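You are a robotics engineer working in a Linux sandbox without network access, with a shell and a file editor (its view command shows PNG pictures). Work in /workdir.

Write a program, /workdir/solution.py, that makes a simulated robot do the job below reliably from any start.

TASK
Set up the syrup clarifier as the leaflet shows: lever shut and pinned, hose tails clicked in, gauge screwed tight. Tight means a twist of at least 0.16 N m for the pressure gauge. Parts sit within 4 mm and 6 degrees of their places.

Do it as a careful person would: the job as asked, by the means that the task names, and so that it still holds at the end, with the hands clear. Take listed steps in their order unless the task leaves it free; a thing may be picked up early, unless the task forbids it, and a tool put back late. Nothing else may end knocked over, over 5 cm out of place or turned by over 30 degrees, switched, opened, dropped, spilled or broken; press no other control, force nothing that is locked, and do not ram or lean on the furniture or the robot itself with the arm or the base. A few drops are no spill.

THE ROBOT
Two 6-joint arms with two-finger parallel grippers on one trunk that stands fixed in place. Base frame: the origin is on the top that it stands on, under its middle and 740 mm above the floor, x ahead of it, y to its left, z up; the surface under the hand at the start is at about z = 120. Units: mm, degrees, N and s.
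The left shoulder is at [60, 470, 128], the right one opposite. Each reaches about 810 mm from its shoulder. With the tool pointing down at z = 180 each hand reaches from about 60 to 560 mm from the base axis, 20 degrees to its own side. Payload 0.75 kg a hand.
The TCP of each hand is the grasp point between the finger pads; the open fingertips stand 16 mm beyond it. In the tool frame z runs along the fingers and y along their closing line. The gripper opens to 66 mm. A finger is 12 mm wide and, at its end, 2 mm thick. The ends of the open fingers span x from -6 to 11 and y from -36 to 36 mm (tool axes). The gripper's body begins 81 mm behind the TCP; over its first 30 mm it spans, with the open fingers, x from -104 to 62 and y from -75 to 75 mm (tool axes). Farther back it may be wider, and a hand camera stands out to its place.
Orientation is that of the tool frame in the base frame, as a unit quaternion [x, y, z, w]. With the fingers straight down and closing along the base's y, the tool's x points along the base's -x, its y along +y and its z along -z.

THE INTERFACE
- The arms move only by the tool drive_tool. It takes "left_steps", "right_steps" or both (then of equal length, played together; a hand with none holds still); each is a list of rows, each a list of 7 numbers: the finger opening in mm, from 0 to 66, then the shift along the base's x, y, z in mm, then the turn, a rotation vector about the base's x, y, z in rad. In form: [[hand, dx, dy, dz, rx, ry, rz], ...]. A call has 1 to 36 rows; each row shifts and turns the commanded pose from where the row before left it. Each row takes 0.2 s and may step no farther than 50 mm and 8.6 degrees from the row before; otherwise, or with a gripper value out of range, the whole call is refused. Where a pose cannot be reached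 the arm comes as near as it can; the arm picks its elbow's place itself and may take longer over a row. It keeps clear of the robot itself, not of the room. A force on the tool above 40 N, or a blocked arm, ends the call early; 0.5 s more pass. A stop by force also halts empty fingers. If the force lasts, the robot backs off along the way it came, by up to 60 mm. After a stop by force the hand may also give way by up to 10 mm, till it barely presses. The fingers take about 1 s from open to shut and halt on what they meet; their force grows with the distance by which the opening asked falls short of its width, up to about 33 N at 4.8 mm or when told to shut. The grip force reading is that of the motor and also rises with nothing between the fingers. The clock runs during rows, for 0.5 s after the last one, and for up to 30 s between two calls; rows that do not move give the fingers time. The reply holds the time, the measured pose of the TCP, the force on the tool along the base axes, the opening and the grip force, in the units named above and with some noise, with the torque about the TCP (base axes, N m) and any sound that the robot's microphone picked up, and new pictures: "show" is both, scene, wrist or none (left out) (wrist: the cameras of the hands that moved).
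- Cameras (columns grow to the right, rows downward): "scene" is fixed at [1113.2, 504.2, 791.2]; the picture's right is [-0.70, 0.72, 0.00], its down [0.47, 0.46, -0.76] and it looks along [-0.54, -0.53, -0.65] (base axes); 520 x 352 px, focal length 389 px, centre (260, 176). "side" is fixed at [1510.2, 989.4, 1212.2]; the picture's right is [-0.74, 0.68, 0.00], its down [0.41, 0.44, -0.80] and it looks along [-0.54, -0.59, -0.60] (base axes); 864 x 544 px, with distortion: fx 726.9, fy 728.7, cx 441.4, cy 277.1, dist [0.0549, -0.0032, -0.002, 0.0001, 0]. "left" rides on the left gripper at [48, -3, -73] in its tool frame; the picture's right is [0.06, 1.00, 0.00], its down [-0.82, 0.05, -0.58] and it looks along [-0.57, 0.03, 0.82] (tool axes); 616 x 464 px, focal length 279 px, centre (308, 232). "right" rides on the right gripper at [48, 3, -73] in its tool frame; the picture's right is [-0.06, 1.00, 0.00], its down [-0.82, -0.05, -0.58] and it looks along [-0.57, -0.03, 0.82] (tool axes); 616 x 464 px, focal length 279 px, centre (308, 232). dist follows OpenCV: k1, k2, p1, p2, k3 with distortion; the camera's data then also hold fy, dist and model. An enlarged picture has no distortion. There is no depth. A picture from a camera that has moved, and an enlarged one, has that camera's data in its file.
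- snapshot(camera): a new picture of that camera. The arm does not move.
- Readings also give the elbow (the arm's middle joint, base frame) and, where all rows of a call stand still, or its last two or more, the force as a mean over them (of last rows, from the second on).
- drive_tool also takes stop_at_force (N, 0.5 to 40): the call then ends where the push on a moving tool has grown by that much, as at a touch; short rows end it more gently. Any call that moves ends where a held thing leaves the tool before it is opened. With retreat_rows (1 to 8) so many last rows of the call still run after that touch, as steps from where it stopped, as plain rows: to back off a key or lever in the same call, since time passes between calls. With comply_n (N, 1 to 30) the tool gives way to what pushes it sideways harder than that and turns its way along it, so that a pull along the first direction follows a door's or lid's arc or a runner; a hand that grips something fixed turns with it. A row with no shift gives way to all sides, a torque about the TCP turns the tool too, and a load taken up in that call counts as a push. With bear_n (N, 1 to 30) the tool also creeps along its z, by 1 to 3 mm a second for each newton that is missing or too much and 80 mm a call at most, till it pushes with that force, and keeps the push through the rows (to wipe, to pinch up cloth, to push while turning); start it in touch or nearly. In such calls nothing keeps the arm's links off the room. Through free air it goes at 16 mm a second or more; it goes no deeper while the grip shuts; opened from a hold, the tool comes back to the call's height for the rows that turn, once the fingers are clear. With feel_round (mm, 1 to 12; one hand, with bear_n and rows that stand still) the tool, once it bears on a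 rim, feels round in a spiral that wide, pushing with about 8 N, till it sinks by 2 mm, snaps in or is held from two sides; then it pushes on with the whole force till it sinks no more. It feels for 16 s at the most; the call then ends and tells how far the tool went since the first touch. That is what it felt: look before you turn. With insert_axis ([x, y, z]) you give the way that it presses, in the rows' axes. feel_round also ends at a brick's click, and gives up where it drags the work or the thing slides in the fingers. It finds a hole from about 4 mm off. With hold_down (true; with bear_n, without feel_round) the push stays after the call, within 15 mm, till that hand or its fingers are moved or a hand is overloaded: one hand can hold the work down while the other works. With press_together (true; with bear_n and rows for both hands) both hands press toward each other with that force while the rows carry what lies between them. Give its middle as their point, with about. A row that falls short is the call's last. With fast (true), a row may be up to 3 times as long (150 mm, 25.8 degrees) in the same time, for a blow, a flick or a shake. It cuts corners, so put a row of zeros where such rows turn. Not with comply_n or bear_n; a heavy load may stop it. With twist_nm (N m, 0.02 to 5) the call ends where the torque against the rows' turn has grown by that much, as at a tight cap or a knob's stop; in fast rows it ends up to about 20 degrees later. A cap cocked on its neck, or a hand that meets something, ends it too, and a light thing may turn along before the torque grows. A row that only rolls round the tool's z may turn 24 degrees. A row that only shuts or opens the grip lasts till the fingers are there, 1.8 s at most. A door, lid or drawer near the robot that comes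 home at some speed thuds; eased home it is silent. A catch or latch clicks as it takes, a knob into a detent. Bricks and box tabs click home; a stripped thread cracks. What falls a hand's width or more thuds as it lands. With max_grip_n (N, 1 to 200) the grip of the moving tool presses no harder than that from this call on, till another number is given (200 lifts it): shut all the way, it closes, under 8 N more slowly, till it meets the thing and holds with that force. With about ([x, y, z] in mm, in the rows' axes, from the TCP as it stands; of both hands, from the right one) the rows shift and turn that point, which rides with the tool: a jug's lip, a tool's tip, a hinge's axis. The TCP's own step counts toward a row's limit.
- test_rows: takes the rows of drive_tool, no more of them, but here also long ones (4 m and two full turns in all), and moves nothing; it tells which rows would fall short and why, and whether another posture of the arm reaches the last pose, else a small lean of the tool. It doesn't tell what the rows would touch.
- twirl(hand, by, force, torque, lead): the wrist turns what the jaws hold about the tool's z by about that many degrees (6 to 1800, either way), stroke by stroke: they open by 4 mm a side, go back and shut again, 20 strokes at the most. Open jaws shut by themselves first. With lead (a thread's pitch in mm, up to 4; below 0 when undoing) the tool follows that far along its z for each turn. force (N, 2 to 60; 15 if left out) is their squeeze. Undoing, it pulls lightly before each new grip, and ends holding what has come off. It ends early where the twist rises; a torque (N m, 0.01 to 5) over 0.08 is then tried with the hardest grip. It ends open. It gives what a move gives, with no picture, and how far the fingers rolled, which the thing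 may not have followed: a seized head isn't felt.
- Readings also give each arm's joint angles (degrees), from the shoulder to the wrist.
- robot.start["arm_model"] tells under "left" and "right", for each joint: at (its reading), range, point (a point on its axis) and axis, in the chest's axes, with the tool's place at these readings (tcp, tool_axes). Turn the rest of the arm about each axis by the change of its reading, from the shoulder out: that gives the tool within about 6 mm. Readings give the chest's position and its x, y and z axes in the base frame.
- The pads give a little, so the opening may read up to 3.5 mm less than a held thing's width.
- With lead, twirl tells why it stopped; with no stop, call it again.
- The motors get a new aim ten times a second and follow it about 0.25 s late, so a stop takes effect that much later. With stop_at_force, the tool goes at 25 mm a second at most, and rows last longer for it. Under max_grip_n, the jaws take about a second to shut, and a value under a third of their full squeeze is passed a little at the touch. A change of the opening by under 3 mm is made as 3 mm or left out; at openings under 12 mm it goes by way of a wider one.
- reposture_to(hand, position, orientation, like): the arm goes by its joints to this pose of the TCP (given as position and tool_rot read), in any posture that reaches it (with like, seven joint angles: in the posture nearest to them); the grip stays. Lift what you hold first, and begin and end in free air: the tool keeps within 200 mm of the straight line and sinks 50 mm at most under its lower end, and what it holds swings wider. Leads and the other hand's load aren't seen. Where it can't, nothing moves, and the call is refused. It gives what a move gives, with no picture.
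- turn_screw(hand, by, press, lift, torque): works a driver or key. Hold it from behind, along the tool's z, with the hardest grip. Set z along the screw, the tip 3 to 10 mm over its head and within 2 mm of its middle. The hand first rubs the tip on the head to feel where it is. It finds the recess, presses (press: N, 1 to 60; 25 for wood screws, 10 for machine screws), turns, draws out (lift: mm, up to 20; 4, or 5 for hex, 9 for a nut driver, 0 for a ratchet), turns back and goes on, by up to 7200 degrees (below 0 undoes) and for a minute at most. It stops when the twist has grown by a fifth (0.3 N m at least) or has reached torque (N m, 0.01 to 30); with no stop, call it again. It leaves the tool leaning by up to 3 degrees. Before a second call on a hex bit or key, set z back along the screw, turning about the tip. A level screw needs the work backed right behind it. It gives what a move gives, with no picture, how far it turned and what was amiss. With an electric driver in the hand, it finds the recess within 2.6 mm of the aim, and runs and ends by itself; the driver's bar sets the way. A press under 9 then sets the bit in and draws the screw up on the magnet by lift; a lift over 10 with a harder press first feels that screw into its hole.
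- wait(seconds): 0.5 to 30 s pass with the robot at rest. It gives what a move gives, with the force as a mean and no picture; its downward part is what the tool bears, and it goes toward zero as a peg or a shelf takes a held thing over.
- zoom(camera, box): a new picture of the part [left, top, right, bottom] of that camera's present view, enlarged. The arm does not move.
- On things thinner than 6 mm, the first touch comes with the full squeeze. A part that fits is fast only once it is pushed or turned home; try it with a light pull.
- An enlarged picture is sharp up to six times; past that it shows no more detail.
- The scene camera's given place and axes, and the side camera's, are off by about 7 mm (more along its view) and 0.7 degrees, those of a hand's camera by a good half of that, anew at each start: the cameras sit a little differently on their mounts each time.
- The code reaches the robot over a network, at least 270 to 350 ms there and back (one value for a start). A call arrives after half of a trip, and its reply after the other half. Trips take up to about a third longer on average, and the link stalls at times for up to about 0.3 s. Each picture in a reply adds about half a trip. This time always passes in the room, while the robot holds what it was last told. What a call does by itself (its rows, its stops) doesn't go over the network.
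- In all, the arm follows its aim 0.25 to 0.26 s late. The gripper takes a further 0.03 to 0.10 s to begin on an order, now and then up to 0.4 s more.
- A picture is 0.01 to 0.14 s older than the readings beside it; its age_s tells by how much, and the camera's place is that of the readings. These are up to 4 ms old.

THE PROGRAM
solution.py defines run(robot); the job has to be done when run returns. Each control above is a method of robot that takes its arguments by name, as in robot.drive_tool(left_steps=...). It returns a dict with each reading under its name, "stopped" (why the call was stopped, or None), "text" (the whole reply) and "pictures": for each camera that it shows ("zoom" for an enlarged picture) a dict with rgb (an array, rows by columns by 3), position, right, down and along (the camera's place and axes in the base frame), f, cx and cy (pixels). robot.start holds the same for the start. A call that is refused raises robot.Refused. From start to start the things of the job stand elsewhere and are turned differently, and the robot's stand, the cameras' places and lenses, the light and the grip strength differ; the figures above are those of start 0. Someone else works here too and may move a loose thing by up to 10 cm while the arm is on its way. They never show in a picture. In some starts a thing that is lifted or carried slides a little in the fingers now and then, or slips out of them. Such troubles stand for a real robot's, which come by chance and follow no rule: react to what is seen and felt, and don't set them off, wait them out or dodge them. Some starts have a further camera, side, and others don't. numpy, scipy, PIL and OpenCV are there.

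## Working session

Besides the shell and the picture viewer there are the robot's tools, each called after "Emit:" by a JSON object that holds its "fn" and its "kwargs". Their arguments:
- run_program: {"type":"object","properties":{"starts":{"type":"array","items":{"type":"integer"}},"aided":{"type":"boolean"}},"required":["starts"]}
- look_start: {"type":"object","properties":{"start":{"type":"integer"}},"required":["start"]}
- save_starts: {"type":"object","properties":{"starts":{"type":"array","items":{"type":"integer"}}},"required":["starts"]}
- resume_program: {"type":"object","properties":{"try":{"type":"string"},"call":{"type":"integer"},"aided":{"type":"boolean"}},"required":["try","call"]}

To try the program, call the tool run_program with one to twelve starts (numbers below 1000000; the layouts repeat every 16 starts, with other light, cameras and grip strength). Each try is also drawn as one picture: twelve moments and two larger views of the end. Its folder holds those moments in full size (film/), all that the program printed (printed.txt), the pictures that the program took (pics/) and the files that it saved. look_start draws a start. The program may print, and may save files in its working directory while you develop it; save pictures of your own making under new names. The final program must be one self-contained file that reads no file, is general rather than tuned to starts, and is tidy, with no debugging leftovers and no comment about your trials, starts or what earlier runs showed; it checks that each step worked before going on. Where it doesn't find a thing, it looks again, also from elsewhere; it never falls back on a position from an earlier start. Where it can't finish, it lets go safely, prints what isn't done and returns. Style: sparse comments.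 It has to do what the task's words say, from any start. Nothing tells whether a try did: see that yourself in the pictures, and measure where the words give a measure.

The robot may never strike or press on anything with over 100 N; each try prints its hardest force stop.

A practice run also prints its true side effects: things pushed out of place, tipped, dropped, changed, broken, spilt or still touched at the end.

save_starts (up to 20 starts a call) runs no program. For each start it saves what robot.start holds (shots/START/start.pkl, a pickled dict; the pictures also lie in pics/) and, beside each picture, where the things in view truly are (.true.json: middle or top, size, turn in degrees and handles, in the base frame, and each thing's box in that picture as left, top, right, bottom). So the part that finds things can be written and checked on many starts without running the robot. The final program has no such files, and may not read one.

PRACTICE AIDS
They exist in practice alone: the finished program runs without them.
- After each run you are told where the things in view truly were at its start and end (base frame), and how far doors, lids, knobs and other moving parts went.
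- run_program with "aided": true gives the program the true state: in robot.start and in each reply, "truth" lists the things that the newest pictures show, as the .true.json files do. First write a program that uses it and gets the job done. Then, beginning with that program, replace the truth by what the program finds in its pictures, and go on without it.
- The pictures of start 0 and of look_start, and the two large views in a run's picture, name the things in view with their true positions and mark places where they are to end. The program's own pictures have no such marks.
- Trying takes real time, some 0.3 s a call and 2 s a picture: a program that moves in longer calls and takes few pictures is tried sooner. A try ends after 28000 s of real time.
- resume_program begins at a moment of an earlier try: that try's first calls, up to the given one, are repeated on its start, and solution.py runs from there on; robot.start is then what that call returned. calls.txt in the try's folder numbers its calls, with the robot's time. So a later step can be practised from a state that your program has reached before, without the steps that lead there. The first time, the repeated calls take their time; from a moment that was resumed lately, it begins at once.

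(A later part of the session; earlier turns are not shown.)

```bash
cd /workdir; cat runs/038_start66/trace.txt | cut -c1-220 | grep -v "feel\|   seat\|refit" | head -230
```

```text
   travel right False [-1.62  0.24 -0.02]
plan red 0.3 tilts 50.0 50.0 grip [ 6.08 -1.07 33.05] [-0.75  0.13 -0.64] to [492.21 -20.7  141.8 ]
plan red 0.3 tilts 50.0 50.0 grip [ 6.08 -1.07 33.05] [-0.75  0.13 -0.64] to [492.21 -20.7  141.8 ]
   travel right False [-3.01 -0.57 -0.09]
   travel left False [-1.77  2.23  2.08]
observe tray left True 6.47 0.9 [-0.09  0.84 -0.34 -0.03  0.14  0.24]
take red 17.3 11 [ 0.73 -1.13  2.01  0.34 -0.44 -0.15]
TROUBLE clicking the red tail in Trouble('the fingers missed the red') 650 
   travel left False [-2.73  2.86  2.29]
   travel right False [ 1.06 -0.84  0.46]
observe press scene True 7.15 0.72 [ 0.33  0.05 -0.38 -0.44  0.03  0.59]
observe rack scene True 7.47 0.65 [-3.86  4.84  0.71  0.24  0.77  0.23]
observe tray scene True 7.42 0.84 [ 0.59  0.65 -2.3  -0.19 -0.17 -0.76]
plan red 0.31 tilts 50.15 50.0 grip [ 6.08 -1.07 33.05] [-0.75  0.13 -0.64] to [491.97 -19.79 141.8 ]
plan red 0.31 tilts 50.15 50.0 grip [ 6.08 -1.07 33.05] [-0.75  0.13 -0.64] to [491.97 -19.79 141.8 ]
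   travel right False [-1.31 -1.29 -1.53]
   travel left False [-1.52  3.05  2.66]
observe tray left True 6.78 0.87 [-1.24  0.23 -0.05  0.01  0.13  0.82]
observe tray left True 6.51 0.87 [-0.09  0.01 -0.05  0.01  0.12  0.01]
take red 8.8 11 [-0.46  0.22 -0.36 -0.06 -0.24  0.29]
PRACTICE DROP red
TROUBLE clicking the red tail in Trouble('the red has slipped out of the fingers') 670 
   travel left False [-2.54  2.43  2.3 ]
   travel right False [-1.32 -0.2  -0.01]
observe press scene True 7.1 0.73 [-0.   -0.2  -0.18 -0.42 -0.07 -0.01]
observe rack scene True 7.41 0.63 [ 1.98 -0.61  1.32  0.13  1.2   0.44]
observe tray scene True 7.42 0.84 [-0.03  0.34 -1.4  -0.13 -0.29 -0.73]
   travel left False [-1.45  1.86  0.06]
   travel left False [-0.84  2.22  2.48]
   blob 0.88 [527.5 390.    8. ]
   blob 0.71 [712.5 -62.5  31. ]
   blob 0.71 [712.5 -32.5  31. ]
   travel left False [-1.91  4.27  1.88]
   travel left False [-0.63 -0.2   1.88]
observe tray left False 3.14 0.84 [-1.88  0.72  0.38  0.2   0.09  0.52]
observe tray left False 2.79 0.85 [-0.78 -0.11  0.2   0.15  0.03  0.24]
seek red 0.8 [524.07 393.4    9.88] 85.61 89.78
plan red 0.69 tilts 40.66 50.0 grip [-6.08 -1.07 33.05] [ 0.75  0.13 -0.64] to [492.07 -20.55 141.8 ]
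   travel right False [-0.57 -3.26 -1.76]
   travel left False [-1.18  3.67  3.67]
take red 8.8 11 [ 0.97 -2.52  0.89  0.15  0.23 -0.22]
   travel left False [-4.55  0.17  5.15]
observe press right False 3.78 0.68 [ 0.25  0.48  0.72  0.31  0.21 -0.05]
  tip [-5.88 -7.79 12.94] 2.85
  tip [-1.77 -0.45  7.59] 2.87
  in [ 0.61 -0.16 -6.57] 1.43
  push 6 [-1.1  -0.39  1.97 -0.03  0.22  0.33] [ 2.3 -0.4  8.5] []
  push 11 [-1.07 -0.26  1.96 -0.23  0.65  0.24] [-0.1 -0.9 11.3] []
   call 724 SAYS heard: snap
  push 16 [-1.19  0.34  0.97 -0.34  0.63  0.46] [  9.8 -10.1  19.6] ['snap']
seated red [-0.06  0.34 -0.55  1.23  0.36 -1.51] ['snap']
DONE 7 clicking the red tail in 729 1459.8
CHECKPOINT 7 call 729 t 1459.8
   travel right False [-2.06  0.28  0.3 ]
plan blue 0.19 tilts 40.0 40.0 grip [-4.39  0.   33.98] [ 0.64  0.   -0.77] to [396.48 -52.49 141.8 ]
plan blue 0.19 tilts 40.0 40.0 grip [-4.39  0.   33.98] [ 0.64  0.   -0.77] to [396.48 -52.49 141.8 ]
   travel right False [-0.34 -0.88 -3.15]
   travel left False [-0.39  1.54  3.51]
observe tray left True 6.53 0.86 [-0.03 -0.87 -0.08 -0.16 -0.38  0.02]
take blue 9.0 11 [ 0.77  0.38  0.19 -0.32  0.17  0.23]
   travel left False [-3.43 -3.15  4.65]
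observe press right False 3.34 0.63 [-0.05 -1.29 -0.87 -0.02  0.18 -0.26]
  tip [-5.39 -5.34 10.92] 0.63
  tip [-2.47 -1.49  6.12] 1.16
  in [-0.11 -0.18 -5.29] 1.08
  push 6 [-1.48 -0.4   0.6   0.05 -0.1  -0.13] [  9.3 -12.    5.2] []
  push 11 [-1.46 -0.38  0.76 -0.15 -0.04 -0.02] [ 1.9 -3.8  6. ] []
  push 16 [-1.05 -0.1   0.34  0.02 -0.24  0.07] [ 1.2 -2.6 12. ] []
   call 765 SAYS heard: snap
  push 20 [-0.71  0.04 -0.38 -0.22 -0.32  0.14] [ 4.7 -6.9 15.1] ['snap']
seated blue [ 0.09 -0.07 -0.14  0.37 -0.41 -0.43] ['snap']
DONE 8 clicking the blue tail in 770 1546.5
CHECKPOINT 8 call 770 t 1546.5
   travel right False [-2.19 -0.04  0.06]
plan gauge 0.68 tilts 60.0 60.0 grip [ 4.31 -0.   43.73] [-0.87  0.   -0.5 ] to [461.82 -85.34 139.  ]
plan gauge 0.68 tilts 60.0 60.0 grip [ 4.31 -0.   43.73] [-0.87  0.   -0.5 ] to [461.82 -85.34 139.  ]
   travel right False [-1.22  1.65 -0.58]
   travel left False [-2.18  1.76  2.66]
observe tray left True 6.47 0.86 [ 1.19  1.9  -0.17 -0.02  0.14  0.65]
observe tray left True 6.59 0.86 [-0.17  0.11 -0.18 -0.02  0.14  0.03]
take gauge 19.1 19.6 [-0.8   0.31  0.23 -0.02 -0.06  0.1 ]
PRACTICE DROP gauge
TROUBLE setting the gauge in Trouble('the gauge has slipped out of the fingers') 783 
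   travel left False [-3.67  1.    1.86]
   travel right False [-2.92 -1.88  1.78]
observe press scene True 7.12 0.71 [-0.34  0.52 -0.15 -0.32 -0.21  0.39]
observe rack scene True 7.4 0.65 [-2.02  0.44  0.1   0.24  0.58 -0.16]
observe tray scene True 7.6 0.81 [-0.33  1.22 -1.36 -0.17 -0.24 -0.64]
   travel left False [-3.06  0.98  1.27]
   travel left False [-2.02  1.43  2.54]
   blob 0.54 [715. -50.  31.]
   blob 0.51 [712.5  22.5  31. ]
   blob 0.5 [682.5 527.5  31. ]
   travel left False [-1.43  1.64  5.31]
   travel left False [-2.34  1.44  2.61]
seek gauge 0.0 [714.8  -67.8   17.62] 58.25 110.54
   blob 0.74 [710. -55.  31.]
   blob 0.68 [ 710. -135.   31.]
   blob 0.68 [710.  -92.5  31. ]
seek gauge 0.0 [721.41 -15.27  15.11] 152.87 75.65
seek gauge 0.0 [ 714.95 -136.96   17.06] 64.49 110.57
   travel left False [-1.14  0.86  0.23]
   travel left False [-1.62  2.4   4.16]
seek gauge 0.0 [722.81  38.03  10.84] 162.55 74.99
   blob 0.54 [697.5 -80.   31. ]
   blob 0.52 [715.    2.5  19. ]
   blob 0.49 [697.5  25.   31. ]
seek gauge 0.0 [710.5  -97.43  35.09] -1.81 4.63
seek gauge 0.39 [712.18 -20.28  17.93] 40.64 109.75
   travel left False [-2.18  1.78 -1.2 ]
   travel left False [-3.63  0.82  0.81]
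seek gauge 0.0 [717.77 559.24  26.57] 131.24 111.57
   travel left False [-1.26  0.5   5.3 ]
   travel left False [-5.46  1.14  3.33]
   travel left False [-3.07  0.33  2.66]
   blob 0.46 [712.5 490.   19. ]
   blob 0.45 [682.5 490.   31. ]
   blob 0.45 [715. 520.   8.]
   travel left False [-3.63 -1.69  0.07]
   travel left False [-3.    0.32  2.57]
seek gauge 0.0 [731.   490.45  19.58] -35.21 88.15
   travel left False [-3.02 -0.3   1.15]
   travel left False [-3.09  0.23  0.7 ]
seek gauge 0.0 [716.6  461.77  26.69] 49.72 108.14
   travel left False [-3.22 -0.37  1.5 ]
   travel left False [-2.81 -0.52  2.85]
observe tray left False 2.21 0.0 [0. 0. 0. 0. 0. 0.]
observe tray left True 2.21 0.0 [0. 0. 0. 0. 0. 0.]
observe tray left False 3.17 0.0 [0. 0. 0. 0. 0. 0.]
observe tray left True 3.17 0.0 [0. 0. 0. 0. 0. 0.]
seek gauge 0.0 [742.07 547.14  14.42] -6.46 76.81
   travel left False [-2.84  0.63  3.76]
   travel left False [-2.76 -0.71  3.08]
   travel left False [-2.96  0.11  3.46]
   blob 0.43 [715.  192.5   8. ]
   blob 0.41 [ 705. -140.   31.]
   travel left False [-3.96  0.35  2.82]
   travel left False [-3.4  -0.54  3.41]
observe tray left False 3.66 0.0 [0. 0. 0. 0. 0. 0.]
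observe tray left True 3.66 0.0 [0. 0. 0. 0. 0. 0.]
observe tray left False 3.03 0.0 [0. 0. 0. 0. 0. 0.]
observe tray left True 3.03 0.0 [0. 0. 0. 0. 0. 0.]
seek gauge 0.0 [752.2  181.99  27.04] 94.78 110.21
TROUBLE setting the gauge in Trouble('the gauge is not to be found') 835 
   travel left False [-3.54  0.24  3.84]
observe press scene True 7.09 0.71 [-0.14  0.08 -0.39 -0.29 -0.22  0.03]
observe rack scene True 7.4 0.64 [ 1.84 -0.44  0.85  0.13  1.08  0.43]
observe tray scene True 7.51 0.81 [-0.17  0.35 -1.17 -0.14 -0.28 -0.01]
   travel left False [-3.63 -0.17  3.6 ]
   travel left False [-2.59 -0.71  2.96]
   blob 0.5 [667.5 415.   31. ]
   blob 0.5 [715.  -57.5  31. ]
   blob 0.49 [685.  527.5  31. ]
   travel left False [-3.09 -0.27  3.37]
   travel left False [-4.32 -0.65  2.81]
seek gauge 0.0 [689.11 435.97  22.83] -159.39 107.59
   travel left False [-3.29  1.05  3.27]
   travel left False [-3.44 -0.27  2.69]
seek gauge 0.0 [714.63 -71.65  17.53] 57.73 110.0
   blob 0.64 [715.  -42.5  31. ]
   blob 0.62 [712.5  -5.   31. ]
   blob 0.61 [707.5 -85.   31. ]
seek gauge 0.47 [734.11 -70.29  30.22] 126.61 109.91
seek gauge 0.0 [699.69 -45.88  23.66] 1.92 109.64
   travel left False [-3.13  1.88  0.64]
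   travel left False [-3.53 -0.06  4.05]
seek gauge 0.0 [713.84 511.4   27.68] -169.73 110.46
   travel left False [-4.69 -1.45  3.48]
   travel left False [-4.65 -0.73  3.84]
   travel left False [-2.7  -0.49  2.76]
   blob 0.44 [700. 485.  31.]
   blob 0.42 [682.5 510.   31. ]
   travel left False [-3.91  0.79  2.77]
   travel left False [-3.95 -0.62  2.28]
seek gauge 0.0 [727.65 524.58  12.75] 147.1 89.52
   travel left False [-2.33 -0.13  1.29]
   travel left False [-4.19 -1.21  1.03]
seek gauge 0.0 [713.8  518.94  24.67] -63.52 91.54
   travel left False [-1.39 -1.01  2.37]
   travel left False [-2.97 -1.1   2.46]
   travel left False [-1.35 -0.02  4.  ]
   blob 0.41 [715.  187.5   8. ]
   blob 0.4 [ 710. -140.   31.]
   travel left False [-3.78 -0.95  1.27]
   travel left False [-3.17 -2.12  2.83]
observe tray left False 3.64 0.0 [0. 0. 0. 0. 0. 0.]
observe tray left True 3.64 0.0 [0. 0. 0. 0. 0. 0.]
observe tray left False 2.99 0.0 [0. 0. 0. 0. 0. 0.]
observe tray left True 2.99 0.0 [0. 0. 0. 0. 0. 0.]
seek gauge 0.0 [718.92 204.84  24.5 ] 92.93 75.86
TROUBLE setting the gauge in Trouble('the left hand finds no grip on the gauge') 882 
   travel left False [-2.97 -1.3   3.81]
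observe press scene True 7.09 0.71 [ 0.16 -0.41 -0.01 -0.29 -0.26 -0.06]
observe rack scene True 7.4 0.62 [ 1.09  0.18 -0.31 -0.43  0.59 -0.09]
observe tray scene True 7.51 0.82 [-0.4   0.35 -1.15 -0.11 -0.27 -0.01]
   travel left False [-5.71 -2.3   2.8 ]
   travel left False [-5.31 -2.41  3.22]
seek gauge 0.0 [728.76 -52.19  20.79] -4.57 109.7
   blob 0.41 [690. -65.  31.]
   blob 0.4 [707.5   2.5  31. ]
seek gauge 0.0 [ 712.76 -103.43   24.13] 44.45 108.28
seek gauge 0.0 [726.51 -25.22  22.99] 0.41 109.84
   travel left False [-3.68 -0.85  1.8 ]
   travel left False [-3.88 -1.18  3.98]
   travel left False [-2.35 -2.33  1.87]
   blob 0.61 [712.5 552.5  31. ]
   blob 0.52 [680. 555.  31.]
   blob 0.52 [670. 415.  31.]
   travel left False [-3.   -2.03  2.65]
   travel left False [-2.47 -0.69  3.  ]
seek gauge 0.0 [727.26 553.85  25.09] 169.26 109.7
   travel left False [-3.07 -0.26  3.53]
   travel left False [-2.17 -1.36  1.6 ]
seek gauge 0.0 [716.69 537.45  32.9 ] -149.98 109.46
   travel left False [-3.4  -2.55  1.37]
   travel left False [-3.27 -1.77  2.8 ]
seek gauge 0.0 [694.62 423.19  29.59] -91.3 108.8
   blob 0.43 [710.  532.5   8. ]
seek gauge 0.0 [720.04 513.53  30.31] 89.84 2.04
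   travel left False [-3.29 -1.18  4.05]
   travel left False [-1.81 -3.74  1.11]
   travel left False [-1.51 -0.71  4.28]
   blob 0.42 [692.5 475.   31. ]
   travel left False [-4.84 -1.81  3.01]
   travel left False [-2.99 -1.19  3.38]
seek gauge 0.0 [723.87 510.26  20.32] 135.6 109.58
   travel left False [-1.41 -0.79  3.84]
   travel left False [-4.19 -0.06  0.86]
   travel left False [-1.61 -1.61  4.03]
   blob 0.55 [650.  342.5  31. ]
```

```bash
cd /workdir; cat src/f_loose.py src/g_handling.py
```

```text
# ---------------------------------------------------------------- finding loose parts

LOOSE_REGION = (330, 720, -140, 560)


def patchiness(view, points, colour, size):
    """How well the view shows, at each of a grid of points, a patch of the colour and about this size."""
    u, scale = view.project(points), size * view.f / norm(points - view.pose[:3, 3])[..., None]
    pick = lambda radius, a: cv2.remap(view.image, (u + radius * scale * rz(a)[:2, 0]).astype(np.float32), None, cv2.INTER_LINEAR)
    inside = np.median([pick(0.25, a) for a in range(0, 360, 52)], 0)
    unlike = lambda other: norm(np.log((other + 15) / (inside + 15)) @ np.float32([[0.33, 2, 1], [0.33, -2, 1], [0.33, 0, -2]]))
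    apart = np.sort([unlike(pick(0.9, a)) for a in range(0, 360, 30)], 0)[3]
    match = colour_score(inside, colour)
    if colour == 'black':
        match = np.clip((150 - inside.max(-1)) / 80, 0, 1) * np.clip(1.6 - 7 * np.ptp(inside, axis=-1) / (inside.max(-1) + 15), 0, 1)
    return np.sqrt(match * np.clip(apart / 0.7, 0, 1))


def blobs(views, colour, size, others, unlikely):
    """Places where the views that should show it have a patch of the colour, best first; those within the outlines count less."""
    xs, ys = np.arange(*LOOSE_REGION[:2], 2.5), np.arange(*LOOSE_REGION[2:], 2.5)
    grid = np.stack(np.meshgrid(xs, ys, (8, 19, 31), indexing='ij'), -1).transpose(2, 0, 1, 3)
    scores = []
    for points in grid:
        total, count = 0, 0
        for view in views:
            shown = view.shows(points[::2, ::2].reshape(-1, 3), others).reshape(points[::2, ::2].shape[:2]).astype(np.uint8)
            shown = cv2.resize(cv2.erode(shown, np.ones((3, 3))), points.shape[1::-1], interpolation=cv2.INTER_NEAREST)
            total, count = total + shown * cv2.dilate(patchiness(view, points, colour, size), np.ones((3, 3))), count + shown
        scores.append(total / (count + 0.4))
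    scores, found = np.array(scores), []
    for outline in unlikely:
        scores[:, gaps(np.array(rectangle(-3, 3, -3, 3)), [outline], grid[0, ..., :2]) < 0] *= 0.65
    while len(found) < 3 and scores.max() > 0.4:
        point = grid.reshape(-1, 3)[scores.argmax()]
        found.append(point)
        trace('   blob', float(scores.max()), point)
        scores[norm(grid - point) < 30] = 0
    return found


def scan(shape, poses, views, others, span, count):
    """Searches round the poses for one in which the part rests on something. Gives it and its share of edges."""
    resting = (T for T in slide(shape, poses, views, span) if -5 < clearance(shape, T, others, 9) < 8)
    fits = [fit(shape, T, views, spread_of(2, 2, 2, 5, 5, 5), others, (6, 5, 4, 3, 2.5)) for T in itertools.islice(resting, count)]
    shown = lambda T: sum(len(v.outline(shape, T, others)[0]) for v in views) / (1 + sum(len(shape.visible(apply(inv(T), v.pose[:3, 3]))) for v in views))
    return max(((T, share * min(1, shown(T) + 0.25)) for T, _, share in fits), key=lambda f: f[1], default=(poses[0], 0.0))


def head_of(shape):
    """The colour, middle and size of a small part's coloured body."""
    piece = [p for p in shape.pieces if p.colour][0]
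    corners = np.r_[piece.low, piece.high]
    return piece.colour, corners.mean(0), np.ptp(corners, axis=0).max() + 1


def guess_small(cell, name, views):
    colour, middle, size = head_of(cell.parts[name][0])
    unlikely = [outline_of(n, cell.where(n)) for n in ('press', 'rack', 'leaflet', 'pan') if cell.parts[n][1] != 'lost']
    return [at(*point - middle) for point in blobs(views, colour, size, cell.things(name), unlikely)]


def resolve_small(cell, name, T, views):
    shape = cell.parts[name][0]
    colour, middle, size = head_of(shape)
    spins, tilts = ((0, 90), (75, 90, 110)) if name == 'gauge' else ((0,), (70, 80, 90, 100, 110))
    turns = [rz(yaw) for yaw in range(0, 180, 15)]
    turns += [rz(yaw) @ ry(tilt) @ rz(spin) for yaw in range(0, 360, 8) for tilt in tilts for spin in spins]
    T, share = scan(shape, [at(*apply(T, middle)) @ U @ at(*-middle) for U in turns], views, cell.things(name), 28, 10)
    return T, share * (np.mean([patchiness(view, apply(T, [[middle]]), colour, size) for view in views]) > 0.25)


def guess_pan(cell, name, views):
    solid = [(Shape([box(-17, 17, -98, 98, -30, 40)], 10), cell.frame('tray')), (Shape([box(-85, 135, -60, 70, -30, 60)], 10), cell.frame('press'))]
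    stances = [rz(yaw) @ U for yaw in range(0, 360, 7) for U in (at(), at(z=11), at(z=9) @ ry(14), at(z=9) @ ry(-14))]
    free = lambda T: clearance(PAN, T, cell.things(name) + solid, 0) > -9
    starts = [T for view in views for _, T in search(PAN, view, LOOSE_REGION, stances, 3.0, 6) if free(T)]
    found = []
    for T, _, share in sorted((fit(PAN, T, views, spread_of(4, 4, 4, 5, 10, 4), cell.things(name)) for T in starts), key=lambda f: -f[2]):
        if share > 0.3 and all(norm(T[:3, 3] - U[:3, 3]) > 20 for U in found):
            found.append(T)
            trace('pan guess', share, T[:3, 3])
    return found[:3]


def resolve_pan(cell, name, T, views):
    turns = itertools.product((-4, -2, 0, 2, 4, 176, 178, 180, 182, 184), (-8, -4, 0, 4, 8), (-18, -12, -6, 0, 6, 12, 18))
    others = cell.things(name)
    T, _ = scan(PAN, [at(*T[:3, 3]) @ rz(yaw_of(T) + a) @ rx(b) @ ry(c) for a, b, c in turns], views, others, 15, 8)
    ends = [fit(PAN, T @ rz(a), views, spread_of(2, 2, 2, 2, 3, 2), others) for a in (0, 180)]
    tabs = [fit(PAN_TAB, U, views, spread_of(1, 1, 1, 1, 1, 0.3), others + [(PAN, U)], (5, 3, 2.5))[2] for U, _, _ in ends]
    trace('  tabs', tabs, [e[2] for e in ends])
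    T, _, share = ends[int(np.argmax(tabs))]
    return T, share * (max(tabs) > 0.3)


def two_views(cell, target, distance, aside, radius=None):
    views = []
    for a in (-aside, aside):
        direction = rz(cell.left.radial(target) + a)[:3, 0] * 0.6 - (0, 0, 1)
        if cell.watch(cell.left, [target], distance, direction, gap=40, unlike=views):
            views.append(cell.picture('left', target if radius else None, radius))
    return views


def seek(cell, name):
    """Finds a loose part: where it was last, else all over the table."""
    shape, carrier, _ = cell.parts[name]
    guess, resolve, sure = (guess_pan, resolve_pan, 0.47) if name == 'pan' else (guess_small, resolve_small, 0.55)

    def guesses():
        if carrier != 'lost':
            yield last
        for x in (-50, 70, -190):
            cell.park(cell.left)
            middle = apply(cell.frame('tray'), (x, 0, 20))
            yield from guess(cell, name, [cell.picture('scene', middle, 220)] + two_views(cell, middle, 260, 30))

    last, best = cell.where(name), (sure - 0.1, None)
    cell.put(name, 'lost')
    for T in guesses():
        middle = apply(T, shape.middle)
        views = two_views(cell, middle, 200, 50, 110)
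        if len(views) < 2:
            continue
        if clearance(shape, at(z=20) @ T, [(TRAY, at(z=20) @ cell.frame('tray'))], 20) < 15:
            for view in views:
                cell.observe(view, 'tray')
            views = [cell.replace(view) for view in views]
        nearby = (U for _ in range(name != 'pan') for U in guess(cell, name, views)[:2])
        for U in itertools.chain([T], nearby):
            U, share = resolve(cell, name, U, views)
            trace('seek', name, share, apply(U, shape.middle), yaw_of(U), tilt_of(U))
            shot(f'seek{name}{cell.robot.n}', views[1], [(shape, U)], 1)
            if share > sure:
                return cell.put(name, None, U)
            best = max(best, (share, U), key=lambda found: found[0])
    if best[1] is None:
        raise Trouble(f'the {name} is not to be found')
    cell.put(name, None, best[1])


# ---------------------------------------------------------------- taking and letting go

LOOSE_SPREAD = spread_of(2, 2, 2, 2.5, 2.5, 2.5)


def plans(cell, arm, name, grips, routes, opening, gap):
    """The grips (cost, tool pose on the part) that the arm can carry along one of their routes (cost, poses of the part), easiest first."""
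    X, obstacles, options = cell.where(name), cell.obstacles(arm, name), []
    for i, (cost, G) in enumerate(grips):
        here = max(strain(arm.side, T) for T in (X @ G, X @ G @ at(z=-40), at(z=30) @ X @ G))
        for extra, route in routes(G) if here < 1 else ():
            there = max(strain(arm.side, Y @ G) for Y in route)
            if there < 1:
                options.append((cost + extra + 0.6 * here + there, i, G, route))
    free, cramped = lambda poses: all(cell.room(arm, T, obstacles, opening, gap) >= gap for T in poses), set()
    for cost, i, G, route in sorted(options, key=lambda o: o[0]):
        if i in cramped or not free(X @ G @ at(z=z) for z in (0, -20, -40)):
            cramped.add(i)
        elif free([Y @ G for Y in route[::-1]] + [route[-1] @ G @ at(z=-25)]):
            trace('plan', name, cost, 'tilts', 180 - tilt_of(X @ G), 180 - tilt_of(route[-1] @ G), 'grip', G[:3, 3], G[:3, 2], 'to', route[-1][:3, 3])
            yield G, route


def plan(cell, arm, name, grips, routes, opening, gap=1.5):
    return next(plans(cell, arm, name, grips, routes, opening, gap), None)


def spot(cell, name, views, spread):
    """Takes a part's pose from the views, if it is about where it should be. Gives whether it was."""
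    return cell.refit(name, views, spread) > 0.5 or cell.refit(name, views, 3 * spread, wide=True) > 0.4


def expect(cell, name, views, spread):
    if not spot(cell, name, views, spread):
        shot(f'missing{name}{cell.robot.n}', views[0], cell.things(), 1)
        cell.put(name, None)
        raise Trouble(f'the {name} is not where it should be')


def approach(cell, arm, name, G, opening):
    """Goes to the part, looks at it once more and brings the open fingers to it."""
    carrier, T = cell.parts[name][1], cell.where(name) @ G @ at(z=-45)
    cell.travel(arm, T, next((w for w in (66, 50) if cell.room(arm, T, cell.obstacles(arm), w) > 8), opening))
    view = cell.look(arm.side, carrier) if carrier else cell.picture(arm.side)
    expect(cell, name, [view], spread_of(1.5, 1.5, 0.3, 0.5, 0.5, 0.5) if carrier else LOOSE_SPREAD)
    shot(f'take{name}{cell.robot.n}', view, cell.things(), 1)
    T, planned = cell.where(name) @ G, T @ at(z=45)
    if norm(T[:3, 3] - planned[:3, 3]) > 15:
        raise Trouble(f'the {name} has been moved')
    arm.grip(opening)
    for goal, step in ((T @ at(z=-22), 7), (T, 5)):
        arm.move(goal, step)
        arm.settle(goal, within=1.2, tries=2)
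    return T


def take(cell, arm, name, G, thick, spare=10):
    """Shuts on the part and lifts it a little."""
    T = approach(cell, arm, name, G, thick + spare)
    arm.grip(0)
    trace('take', name, arm.width, thick, untwist(inv(T) @ arm.pose))
    if not thick - 4 < arm.width < thick + 5:
        let_go(cell, arm, thick + spare)
        raise Trouble(f'the fingers missed the {name}')
    off = untwist(inv(arm.pose) @ T) * (1, 0, 1, 0, 1, 0)
    cell.put(name, arm.side, arm.pose @ twist(off) @ inv(G))
    arm.load, arm.held = name, arm.width
    arm.move(at(z=32) @ forward(arm.side, arm.aim), 5)


def tool_for(cell, name, X):
    """The tool's pose that has the part in the hand at X."""
    return X @ inv(cell.parts[name][2])


def lower(cell, arm, poses, stride):
    """Lowers the held part through the poses in short calls, or till it touches. Gives how far above the last it is then."""
    way = []
    for X in poses:
        way += arm.line(tool_for(cell, arm.load, X), stride / 3, forward(arm.side, way[-1]) if way else None)
    lags = [0, 0]
    for i in range(0, len(way), 3):
        stopped = cell.drive({arm: way[i:i + 3]})
        lags.append(arm.pose[2, 3] - forward(arm.side, arm.aim)[2, 3])
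        trace('     lower', cell.where(arm.load)[:3, 3] - X[:3, 3], lags[-1], arm.force)
        if stopped or lags[-1] > 11 or (i and lags[-1] > max(4, lags[-2] + 0.5 * stride) and arm.force[2] > 3.5):
            break
    return cell.where(arm.load)[2, 3] - X[2, 3]


def let_go(cell, arm, opening, carrier=None, X=None, back=45):
    if arm.load:
        cell.put(arm.load, carrier, X)
        arm.load = None
    arm.grip(opening)
    arm.trim = np.zeros(6)
    arm.move(arm.pose @ at(z=-back), 10)


def resting_places(cell, name, stances):
    """Routes that set the part down on the free table beyond the tray; the stances are as seen from the left shoulder."""
    shape, routes = cell.parts[name][0], []
    others = [(other, at(z=30) @ T) for other, T in cell.things(name)]
    for x, y, U in itertools.product((95, 140, 185), range(-90, 151, 40), stances):
        point = apply(cell.frame('tray'), (x, y, 0))
        Y = at(*point) @ rz(cell.left.radial(point)) @ U
        if x + shape.radius < 240 and clearance(shape, at(z=30) @ Y, others, 30) > 22:
            routes.append([at(z=45) @ Y, Y])
    return routes


def set_aside(cell, name, grips, routes, thick, spare=10):
    """Moves a part with the left hand by one of the routes. Gives whether there was a grip for that."""
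    arm = cell.left
    found = plan(cell, arm, name, grips, lambda G: routes, thick + spare, 0.5)
    if found:
        G, (above, Y) = found
        take(cell, arm, name, G, thick, spare)
        spot(cell, name, [cell.picture('left')], LOOSE_SPREAD)
        cell.travel(arm, tool_for(cell, name, above))
        spot(cell, name, [cell.picture('left')], LOOSE_SPREAD)
        arm.move(tool_for(cell, name, at(z=10) @ Y), 7)
        lower(cell, arm, [at(z=-1) @ Y], 3)
        let_go(cell, arm, thick + 12, None, Y)
    return bool(found)
```

```bash
cd /workdir; cat src/b_things.py src/e_cell.py
```

```text
# ---------------------------------------------------------------- the things of the job
# The press: origin under the head's inner face, x from head to cam, y from front to back.

PRESS_MIDDLE = (24.0, -12.5, 0.0)
PIVOT, PIN_HOLE = (104.7, 0.0), (104.7, -36.2)
LEVER_OPEN, LEVER_SHUT, KNOB = 30.0, -90.0, 79.8
SOCKETS = {'red': (-16.4, -50.3), 'blue': (-16.4, 50.3)}
PORT = (-68.7, 0.0)
SOCKET_TOP, PORT_TOP = 141.8, 139.0
PRESS = Shape([
    box(-94.6, 143.5, -99.8, 73.5, 0, 5.2), box(-32.4, 0, -67.4, 67.4, 5.2, 129.6), box(-85.9, -32.4, -15.8, 15.8, 103.4, 129.6),
    *(rod(x, y, 10.5, 129.6, SOCKET_TOP, colour) for colour, (x, y) in SOCKETS.items()),
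    *(hole(x, y, 6.1, SOCKET_TOP) for x, y in SOCKETS.values()),
    rod(*PORT, 9.6, 129.6, PORT_TOP, 'yellow'), hole(*PORT, 5.6, PORT_TOP),
    box(134.6, 142.3, -68, 68, 5.2, 117.1), box(94.4, 142.3, -50.2, 14, 117.8, 127.5), hole(*PIN_HOLE, 3.7, 127.5),
    box(0, 134.6, 54.3, 61.6, 94.4, 106.6), box(0, 134.6, -61.6, -54.3, 94.4, 106.6),
    rod(*PIVOT, 5, 5.2, 67.7), rod(*PIVOT, 4, 91.7, 117.8),
    prism([(81.2, -49.3), (81.2, 54), (73.6, 54), (73.6, -34.2), (80.2, -49.3)], 5.2, 11.2),
    box(0, 81.2, 54, 59, 5.2, 11.2), box(-90.4, -5.2, -95.3, -77.6, 5.2, 5.65)])
LEVER = Shape([box(-8.8, 88.6, -9, 9, 131.3, 139, 'red'), hole(36.2, 0, 3.7, 139), rod(0, -8, 22, 67.7, 91.7),
               rod(KNOB, 0, 9.1, 139, 168, top=11.2), rod(KNOB, 0, 11.2, 168, 172.4, top=7)])

# The plates: origin at the middle of the top edge, x across the thickness.
PLATE_KINDS = {'pad': (2, 0, 'white'), 'frame': (8, -29, 'yellow'), 'ribbed': (5, 29, 'green'), 'end': (7, 0, None)}
RACKED = ['pad'] * 4 + ['frame', 'frame', 'ribbed', 'end']
STACK = ['pad', 'frame', 'pad', 'ribbed', 'pad', 'frame', 'pad', 'end']
RACK_TOP, PRESS_TOP = 119.0, 129.6


def plate_pieces(half, tab, colour):
    body = prism([(-40.6, -100), (40.6, -100), (50, -90.6), (50, 0), (-50, 0), (-50, -90.6)], -half, half, colour)
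    upright = [body, box(-70, 70, -22.5, -10, -half, half, colour), box(tab - 11, tab + 11, 0, 22, -half, half, colour)]
    return moved(rz(90) @ rx(90), upright)


def rack_slot(i):
    return at(118.8 - 33.6 * i, 0, RACK_TOP)


PLATES = {kind: Shape(plate_pieces(*size)) for kind, size in PLATE_KINDS.items()}
RACK = Shape([box(-150, 150, -78.5, 78.5, 0, 6),
              box(140.3, 146.5, -65.8, 65.8, 6, 96.5), box(-146.5, -140.3, -65.8, 65.8, 6, 96.5),
              box(-140.3, 140.3, 54, 61.5, 84, 96.1), box(-140.3, 140.3, -61.5, -54, 84, 96.1)])

# The tray: origin under the middle of its block, y toward the gauge.
TRAY = Shape([box(-146, 45.4, -111, 111, 0, 11), box(-20, 20, -101, 101, 11, 41.3), hole(0, -82.8, 3.3, 41.3)])
TRAY_SEATS = {'red': at(0, -35.4, 41.3), 'blue': at(0, 15.2, 41.3), 'gauge': at(0, 75.9, 41.3)}

# Tails, gauge and pin: origin where they come to rest on their seat, z up their axis.
TAILS = {colour: Shape([rod(0, 0, 3.8, -11.3, -10.4, top=4.8), rod(0, 0, 4.8, -10.4, 0), rod(0, 0, 9.5, 0, 14.1, colour), rod(0, 0, 5.5, 14.1, 21.7),
                        rod(0, 0, 5.5, 21.7, 28.2, top=4.6), rod(0, 0, 5.6, 28.2, 35.3, top=4.4)], 1.5) for colour in SOCKETS}
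DIAL = 34.2
GAUGE = Shape([rod(0, 0, 2.9, -8, -6, top=3.9), rod(0, 0, 3.9, -6, 0),
               prism([rz(a)[:2, 0] * 7.5 for a in range(30, 390, 60)], 0, 14.5, 'yellow'),
               rod(0, 0, 20.9, -9.8, 9.8, 'black').moved(at(z=DIAL) @ rx(90))], 1.5)
PIN = Shape([rod(0, 0, 1.6, -24.3, -21.2, top=2.8), rod(0, 0, 2.8, -21.2, 0), rod(0, 0, 8.1, 0, 15.2, 'black'),
             rod(0, 0, 8.1, 15.2, 18.3, top=6)], 1.0)

# The pan: origin under its middle, y toward its nose.
PAN = Shape([box(-33.4, 33.4, -75.4, 75.4, 0, 1.3), box(-33.4, -32.1, -73, 73, 1.3, 12.6), box(32.1, 33.4, -73, 73, 1.3, 12.6),
             box(-31, 31, 74.1, 75.4, 1.3, 12.6), box(-31, 31, -75.4, -74.1, 1.3, 12.6), box(-15, 15, -78, -75.4, 2, 39.5)], 2.0)
PAN_TAB = Shape([box(-15, 15, -78, -75.4, 12.6, 39.5)], 1.0)
PAN_HOME = at(36.2, -20.4, 5.2)


def hand_shape(width):
    pieces = [prism([(-20, -75), (20, -75), (33, -20), (33, 20), (20, 75), (-20, 75), (-33, 20), (-33, -20)], -102, -77),
              box(-55, 20, -16, 16, -135, -102), rod(0, 0, 36, -235, -130),
              box(-105, -55, -22, 22, -130, -84), box(30, 63, -11, 11, -89, -69)]
    finger = [prism(rectangle(-26, 22, 6.5, 28), -52, 16, top=rectangle(-1.5, 8.5, 0, 1.8)), box(-28, 24, 6.5, 28, -77, -52)]
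    return Shape(pieces + both_fingers(finger, width), 3.0)


def both_fingers(finger, width):
    one = moved(at(y=width / 2), finger)
    return one + [Piece(p.low[::-1] * (1, -1, 1), p.high[::-1] * (1, -1, 1)) for p in one]


def finger_ends(width):
    finger = prism(rectangle(-16.1, 16.5, 4, 20.2), -25, 16, top=rectangle(-1.5, 8.55, 0, 1.75))
    return Shape(both_fingers([finger], width), 1.0)


UPPER_ARM_SHAPE = Shape([rod(0, 0, 32, 60, 320)], 10.0)
FOREARM_SHAPE = Shape([rod(0, 0, 32, -30, 190), rod(0, 0, 54, 190, 345)], 15.0)

# The leaflet leans on a foot along x, its face toward -y.
LEAFLET = Shape([prism(rectangle(-210, 210, -96.5, -92), 0, 265, 'white', top=rectangle(-210, 210, 55, 59)),
                 box(-210, 210, -92, 96.5, 0, 3)], 5.0)
# ---------------------------------------------------------------- the robot and what it knows of the table

REGIONS = {'press': (340, 720, -240, 200), 'rack': (340, 720, -540, -140), 'tray': (320, 740, 140, 540)}
UPRIGHT = [rz(yaw) for yaw in range(0, 360, 4)]
PARKED = {'left': at(300, 480, 290) @ leaning(0, 5), 'right': at(300, -450, 290) @ leaning(0, 5)}


class Cell:
    def __init__(self, robot):
        self.robot, self.readings = robot, dict(robot.start)
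        self.calibration = Calibration(robot.start)
        self.scene = View('scene', robot.start['pictures']['scene'])
        self.left, self.right = Arm(self, 'left'), Arm(self, 'right')
        self.shapes, self.sounds = {}, []
        # Each part: its shape, what carries it (None for the table) and its pose there.
        self.parts = {'press': (PRESS, 'press', at()), 'rack': (RACK, 'rack', at()), 'tray': (TRAY, 'tray', at()),
                      'lever': (LEVER, 'press', at(*PIVOT) @ rz(LEVER_OPEN)), 'gauge': (GAUGE, 'tray', TRAY_SEATS['gauge'])}
        self.parts.update({c: (TAILS[c], 'tray', TRAY_SEATS[c]) for c in SOCKETS}, pan=(PAN, 'lost', at()), pin=(PIN, 'lost', at()))
        self.parts.update({f'{kind} {i}': (PLATES[kind], 'rack', rack_slot(i)) for i, kind in enumerate(RACKED)})

    def call(self, tool, **arguments):
        reply = getattr(self.robot, tool)(**arguments)
        self.readings.update(reply)
        if reply.get('heard'):
            self.sounds.append(reply['heard'])
        for arm in (self.left, self.right):
            if reply.get('stopped'):
                arm.halt()
            if arm.load and arm.width < max(arm.held - 3.5, 0.5 * arm.held - 0.4):
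                name, arm.load = arm.load, None
                self.put(name, 'lost')
                raise Trouble(f'the {name} has slipped out of the fingers')
        return reply

    def drive(self, ways, **options):
        """Plays joint waypoints for one arm or both. Gives why it was stopped, if it was."""
        rows = []
        for i in range(max(map(len, ways.values()))):
            steps = np.array([arm.step(way[min(i, len(way) - 1)]) for arm, way in ways.items()])
            parts = int(max(norm(steps[:, :3]).max() / 45, norm(steps[:, 3:]).max() / 0.14)) + 1
            rows += [steps / parts] * parts
        for first in range(0, len(rows), 36):
            steps = {arm.side + '_steps': [[arm.opening, *row[k].tolist()] for row in rows[first:first + 36]] for k, arm in enumerate(ways)}
            stopped = self.call('drive_tool', **steps, **options)['stopped']
            if stopped:
                return stopped
        return None

    def grip(self, openings, **options):
        for arm, opening in openings.items():
            arm.opening = float(opening)
        self.call('drive_tool', **{arm.side + '_steps': [[arm.opening, 0, 0, 0, 0, 0, 0]] * 2 for arm in openings}, **options)

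    def relax(self, *arms, weight=0.0):
        """Takes the command back to where the arms are, so that they only bear down with this weight."""
        for arm in arms:
            arm.aim, arm.play = arm.joints, np.zeros(6)
            arm.trim = arm.lead(np.array([0, 0, -weight]))
        self.drive({arm: [arm.aim] * 2 for arm in arms})

    def frame(self, name):
        if name in SHOULDERS:
            return getattr(self, name).pose
        return at() if name in (None, 'lost') else flat(*self.calibration[name])

    def where(self, name):
        _, carrier, T = self.parts[name]
        return self.frame(carrier) @ T

    def put(self, name, carrier, T=None):
        T = self.where(name) if T is None else T
        self.parts[name] = (self.parts[name][0], carrier, inv(self.frame(carrier)) @ T)

    def hand(self, width):
        key = 2 * round(width / 2)
        if key not in self.shapes:
            self.shapes[key] = hand_shape(key)
        return self.shapes[key]

    def whole(self, carrier):
        """One shape for a large thing with all that it carries."""
        on = [(shape, T) for shape, c, T in self.parts.values() if c == carrier]
        key = (carrier, b''.join(T.tobytes() for _, T in on))
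        if key not in self.shapes:
            self.shapes[key] = Shape([p for shape, T in on for p in moved(T, shape.pieces)])
        return self.shapes[key]

    def things(self, *but):
        return [(shape, self.where(name)) for name, (shape, carrier, _) in self.parts.items()
                if name not in but and carrier not in (*but, 'lost')]

    def obstacles(self, arm, *but):
        other = self.right if arm is self.left else self.left
        return self.things(arm.side, *but) + [(self.hand(other.width), other.pose)]

    def room(self, arm, T, obstacles, width=None, limit=25.0):
        gap = clearance(self.hand(arm.opening if width is None else width), T, obstacles, limit)
        for shape, carrier, U in self.parts.values():
            if carrier == arm.side:
                gap = clearance(shape, T @ U, obstacles, gap)
        return arm.elbow_room(T, obstacles, gap)

    # -------- moving

    def travel(self, arm, T, opening=None):
        """Goes to the pose by the lowest way that keeps clear of everything."""
        obstacles, start, goal = self.obstacles(arm), arm.aim, inverse(arm.side, T)
        arm.opening = arm.opening if opening is None else float(opening)
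        up = np.array([0, -1.0, 0, 0, 0, 0])
        ends = [self.room(arm, forward(arm.side, q), obstacles, limit=40) for q in (start, goal)]
        best = (-np.inf, None)
        for a, b in sorted(itertools.product((0, 6, 13, 22), repeat=2), key=sum):
            way = arm.sweep([start] + [q + k * up for q, k in ((start, a), (goal, b)) if k] + [goal])
            spare = np.inf
            for i, q in enumerate(way):
                wanted = min(30, ends[0] + 4 * i - 1, ends[1] + 4 * (len(way) - 2 - i) - 1)
                spare = min(spare, self.room(arm, forward(arm.side, q), obstacles, limit=30) - wanted)
                if spare < best[0]:
                    break
            if spare > best[0]:
                best = spare, way
            if spare >= 0:
                break
        arm.trim = np.zeros(6)
        stopped = self.drive({arm: best[1]})
        if stopped:
            raise Trouble(f'the {arm.side} arm was stopped on its way: {stopped}')
        trace('   travel', arm.side, arm.adrift, arm.pose[:3, 3] - T[:3, 3])
        if arm.adrift or norm(arm.pose[:3, 3] - T[:3, 3]) > 8:
            arm.anchor()
            trace('   anchored', arm.pose[:3, 3] - T[:3, 3])

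    def park(self, arm):
        if norm(untwist(inv(arm.pose) @ PARKED[arm.side])) > 40:
            self.travel(arm, PARKED[arm.side])

    # -------- looking

    def picture(self, camera, target=None, radius=None):
        """A new view, enlarged to a ball of that radius round the target if one is given."""
        arm = getattr(self, camera) if camera in SHOULDERS else None
        zoom = 1
        if target is not None:
            view = self.scene if arm is None else View(camera, self.robot.start['pictures'][camera])
            view.pose = self.calibration.camera(view, self.calibration.x) if arm is None else self.eye(arm, arm.pose)
            zoom = min(6.0, view.size[1] * norm(target - view.pose[:3, 3]) / view.f / (2 * radius))
        if zoom > 1.2:
            half = view.size / zoom / 2
            u = np.clip(view.project(target), half, view.size - half)
            view = View(camera, self.call('zoom', camera=camera, box=np.r_[u - half, u + half].tolist())['pictures']['zoom'])
        else:
            view = View(camera, self.call('snapshot', camera=camera)['pictures'][camera])
        view.pose = self.calibration.camera(view, self.calibration.x)
        view.hands = [(self.hand(a.width), a.pose) for a in (self.left, self.right) if a is not arm]
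        if arm:
            view.hands.append((Shape(self.hand(arm.width).pieces[5:], 20), self.calibration.tool(view, self.calibration.x)))
        return view

    def eye(self, arm, T):
        return T @ self.calibration.mounts[arm.side] @ twist(self.calibration[arm.side + ' camera'])

    def replace(self, view):
        """Brings a view's pose up to date with the calibration."""
        view.pose = self.calibration.camera(view, self.calibration.x)
        if view.camera in SHOULDERS:
            view.hands[-1] = (view.hands[-1][0], self.calibration.tool(view, self.calibration.x))
        return view

    def observe(self, view, name):
        """Finds a large thing near its known place, and learns from that. Gives whether it was there."""
        shape, T, others = self.whole(name), self.frame(name), self.things(name)
        spread = 4 * self.calibration.spread(self.replace(view), name)
        doubt = np.sqrt(spread.diagonal()[:3].max()) * view.f / norm(T[:3, 3] - view.pose[:3, 3])
        for wide in (True,) if doubt > 6 else (False, True):
            wider = spread + spread_of(4, 4, 0, 0, 0, 1.5) * wide
            starts = align(shape, T, view, wider, others, int(np.clip(2 * doubt, 28, 75))) if wide else [T]
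            U, information, share = best_fit(shape, starts, [view], wider, others)
            U, information, share = fit(shape, U, [view], wider, others) if wide else (U, information, share)
            trace('observe', name, view.camera, wide, doubt, share, untwist(inv(T) @ U))
            if share > (0.55 if wide else 0.6) and self.calibration.update(view, name, inv(view.pose) @ U, information):
                self.replace(view)
                return True
        return False

    def find(self, name):
        """Looks for a large thing all over its part of the table."""
        x0, x1, y0, y1 = REGIONS[name]
        view = self.picture('scene', np.array([(x0 + x1) / 2, (y0 + y1) / 2, 60]), 250)
        x, P = self.calibration.x.copy(), self.calibration.P.copy()
        for _, T in search(self.whole(name), view, REGIONS[name], UPRIGHT, count=2):
            self.calibration.loosen(name, 6, 3, T)
            trace('find', name, self.calibration[name])
            if self.observe(view, name):
                return True
        self.calibration.x, self.calibration.P = x, P
        return False

    def look(self, camera, name):
        """Checks on a large thing that was touched, or may have been moved."""
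        view = self.picture(camera)
        for _ in range(3):
            before = self.calibration[name].copy()
            self.calibration.loosen(name, 2, 1)
            if not self.observe(view, name):
                self.relocate(name)
            elif norm((self.calibration[name] - before) * (1, 1, 2)) < 1.5:
                break
        return view

    def relocate(self, name):
        """Finds a large thing again that may have moved."""
        self.calibration.loosen(name, 4, 2)
        middle = apply(self.frame(name), self.whole(name).middle)
        if not (self.observe(self.picture('scene', middle, 190), name) or self.find(name)):
            raise Trouble(f'the {name} is not to be seen')

    def outlooks(self, arm, target, distance, tilts=(10, 25, 40, 55), turns=(-40, -20, 0, 20, 40), rolls=(0, 70, -70, 150, -150),
                 above=13):
        """Tool poses from which the hand's camera has the target so many degrees above its middle."""
        for tilt, aside, roll in itertools.product(tilts, turns, rolls):
            T = leaning(arm.radial(target) + aside, tilt, roll)
            T = at(*(target - apply(self.eye(arm, T), rx(above)[:3, 2] * distance))) @ T
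            if strain(arm.side, T) < 1:
                yield T

    def watch(self, arm, points, distance, direction, avoid=(), gap=25, above=16, unlike=()):
        """Brings the hand's camera to see the points, nearly along the direction and unlike earlier views. Gives whether it could."""
        points, direction = np.array(points, float), np.array(direction, float) / norm(direction)
        target, obstacles = points.mean(0), self.obstacles(arm) + list(avoid)

        def merit(T):
            eye = self.eye(arm, T)[:3, 3]
            far = norm(target - eye)
            alike = sum(max(0, 0.55 - norm(eye - view.pose[:3, 3]) / far) for view in unlike)
            return (target - eye) @ direction / far - 4 * alike - 0.1 * strain(arm.side, T) - 0.0003 * abs(inverse(arm.side, T)[5])

        def hidden(T):
            eye = self.eye(arm, T)[:3, 3]
            return np.mean(np.any([s.hides(apply(inv(U), eye), apply(inv(U), points), 0) for s, U in obstacles], 0))

        for more in (0, 45, 90):
            poses = self.outlooks(arm, target, distance + more, range(-10, 61, 10), range(-75, 76, 15), (0, 50, -50), above)
            fair = (T for T in sorted(poses, key=merit, reverse=True) if self.room(arm, T, obstacles, limit=gap) >= gap)
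            options = list(itertools.islice(fair, 12))
            if options:
                self.travel(arm, max(options, key=lambda T: merit(T) - hidden(T)), None if arm.load else 66)
                return True
        return False

    def refit(self, name, views, spread, wide=False, radii=(8, 6, 4, 3, 2.5)):
        """Finds a part near its known pose. Gives the share of its edges that were met."""
        (shape, carrier, U), T, others = self.parts[name], self.where(name), self.things(name)
        spread = pivoted(spread, apply(inv(U), PINCH)) if carrier in SHOULDERS else spread
        starts = [T] + (align(shape, T, views[0], spread, others) if wide else [])
        U, _, share = best_fit(shape, starts, views, spread, others, radii)
        trace('refit', name, share, untwist(inv(T) @ U))
        if share > 0.4:
            self.put(name, carrier, U)
        return share

    def study(self, arm, name, target, count, taken):
        """Looks at a large thing from postures unlike those taken so far."""
        obstacles = self.obstacles(arm)
        poses = [T for T in self.outlooks(arm, target, 250) if self.room(arm, T, obstacles, limit=50) >= 45]
        for _ in range(count if poses else 0):
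            novelty = lambda T: min(norm((inverse(arm.side, T) - q) * (2, 2, 1, 1, 1, 0.4)) for q in taken)
            first = lambda T: -abs(inverse(arm.side, T)[5]) - 30 * strain(arm.side, T)
            T = max(poses, key=novelty if taken else first)
            taken.append(inverse(arm.side, T))
            self.travel(arm, T)
            self.observe(self.picture(arm.side), name)

    def find_fingers(self, arm):
        view = self.picture(arm.side)
        view.hands = []
        shape, T = finger_ends(arm.width), self.calibration.tool(view, self.calibration.x)
        spread = self.calibration.spread(view, 'fingers')
        T, information, share = best_fit(shape, align(shape, T, view, spread, (), 55), [view], spread)
        trace('fingers', share, untwist(inv(arm.pose) @ T))
        return share > 0.4 and self.calibration.update(view, 'fingers', inv(view.pose) @ T, information * 0.1)

    def survey(self):
        for arm in (self.left, self.right):
            high = at(z=max(0, 330 - arm.pose[2, 3])) @ arm.pose
            self.drive({arm: arm.sweep([arm.aim, inverse(arm.side, high), inverse(arm.side, PARKED[arm.side])])})
            arm.anchor()
            self.find_fingers(arm)
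        for name in REGIONS:
            if not self.find(name):
                raise Trouble(f'the {name} is not to be seen')
        view = self.picture('scene', np.array([260, 20, 110.0]), 360)
        stances = [rz(yaw) for yaw in range(50, 132, 2)]
        self.parts['leaflet'] = (LEAFLET, None, search(LEAFLET, view, (120, 360, -220, 240), stances, cell=3)[0][1])
        for arm, name, middle in ((self.right, 'rack', (0, 0, 90)), (self.left, 'tray', (-40, 0, 20))):
            taken = []
            self.study(arm, name, apply(self.frame(name), middle), 4, taken)
            self.study(arm, 'press', apply(self.frame('press'), (24, -12, 90)), 3, taken)
            self.park(arm)
        spread, others = spread_of(15, 15, 1, 0.3, 0.3, 2), self.things('leaflet')
        T, _, share = best_fit(LEAFLET, align(LEAFLET, self.where('leaflet'), self.replace(view), spread, others), [view], spread, others)
        trace('leaflet', share, untwist(T))
        self.put('leaflet', None, T)
```

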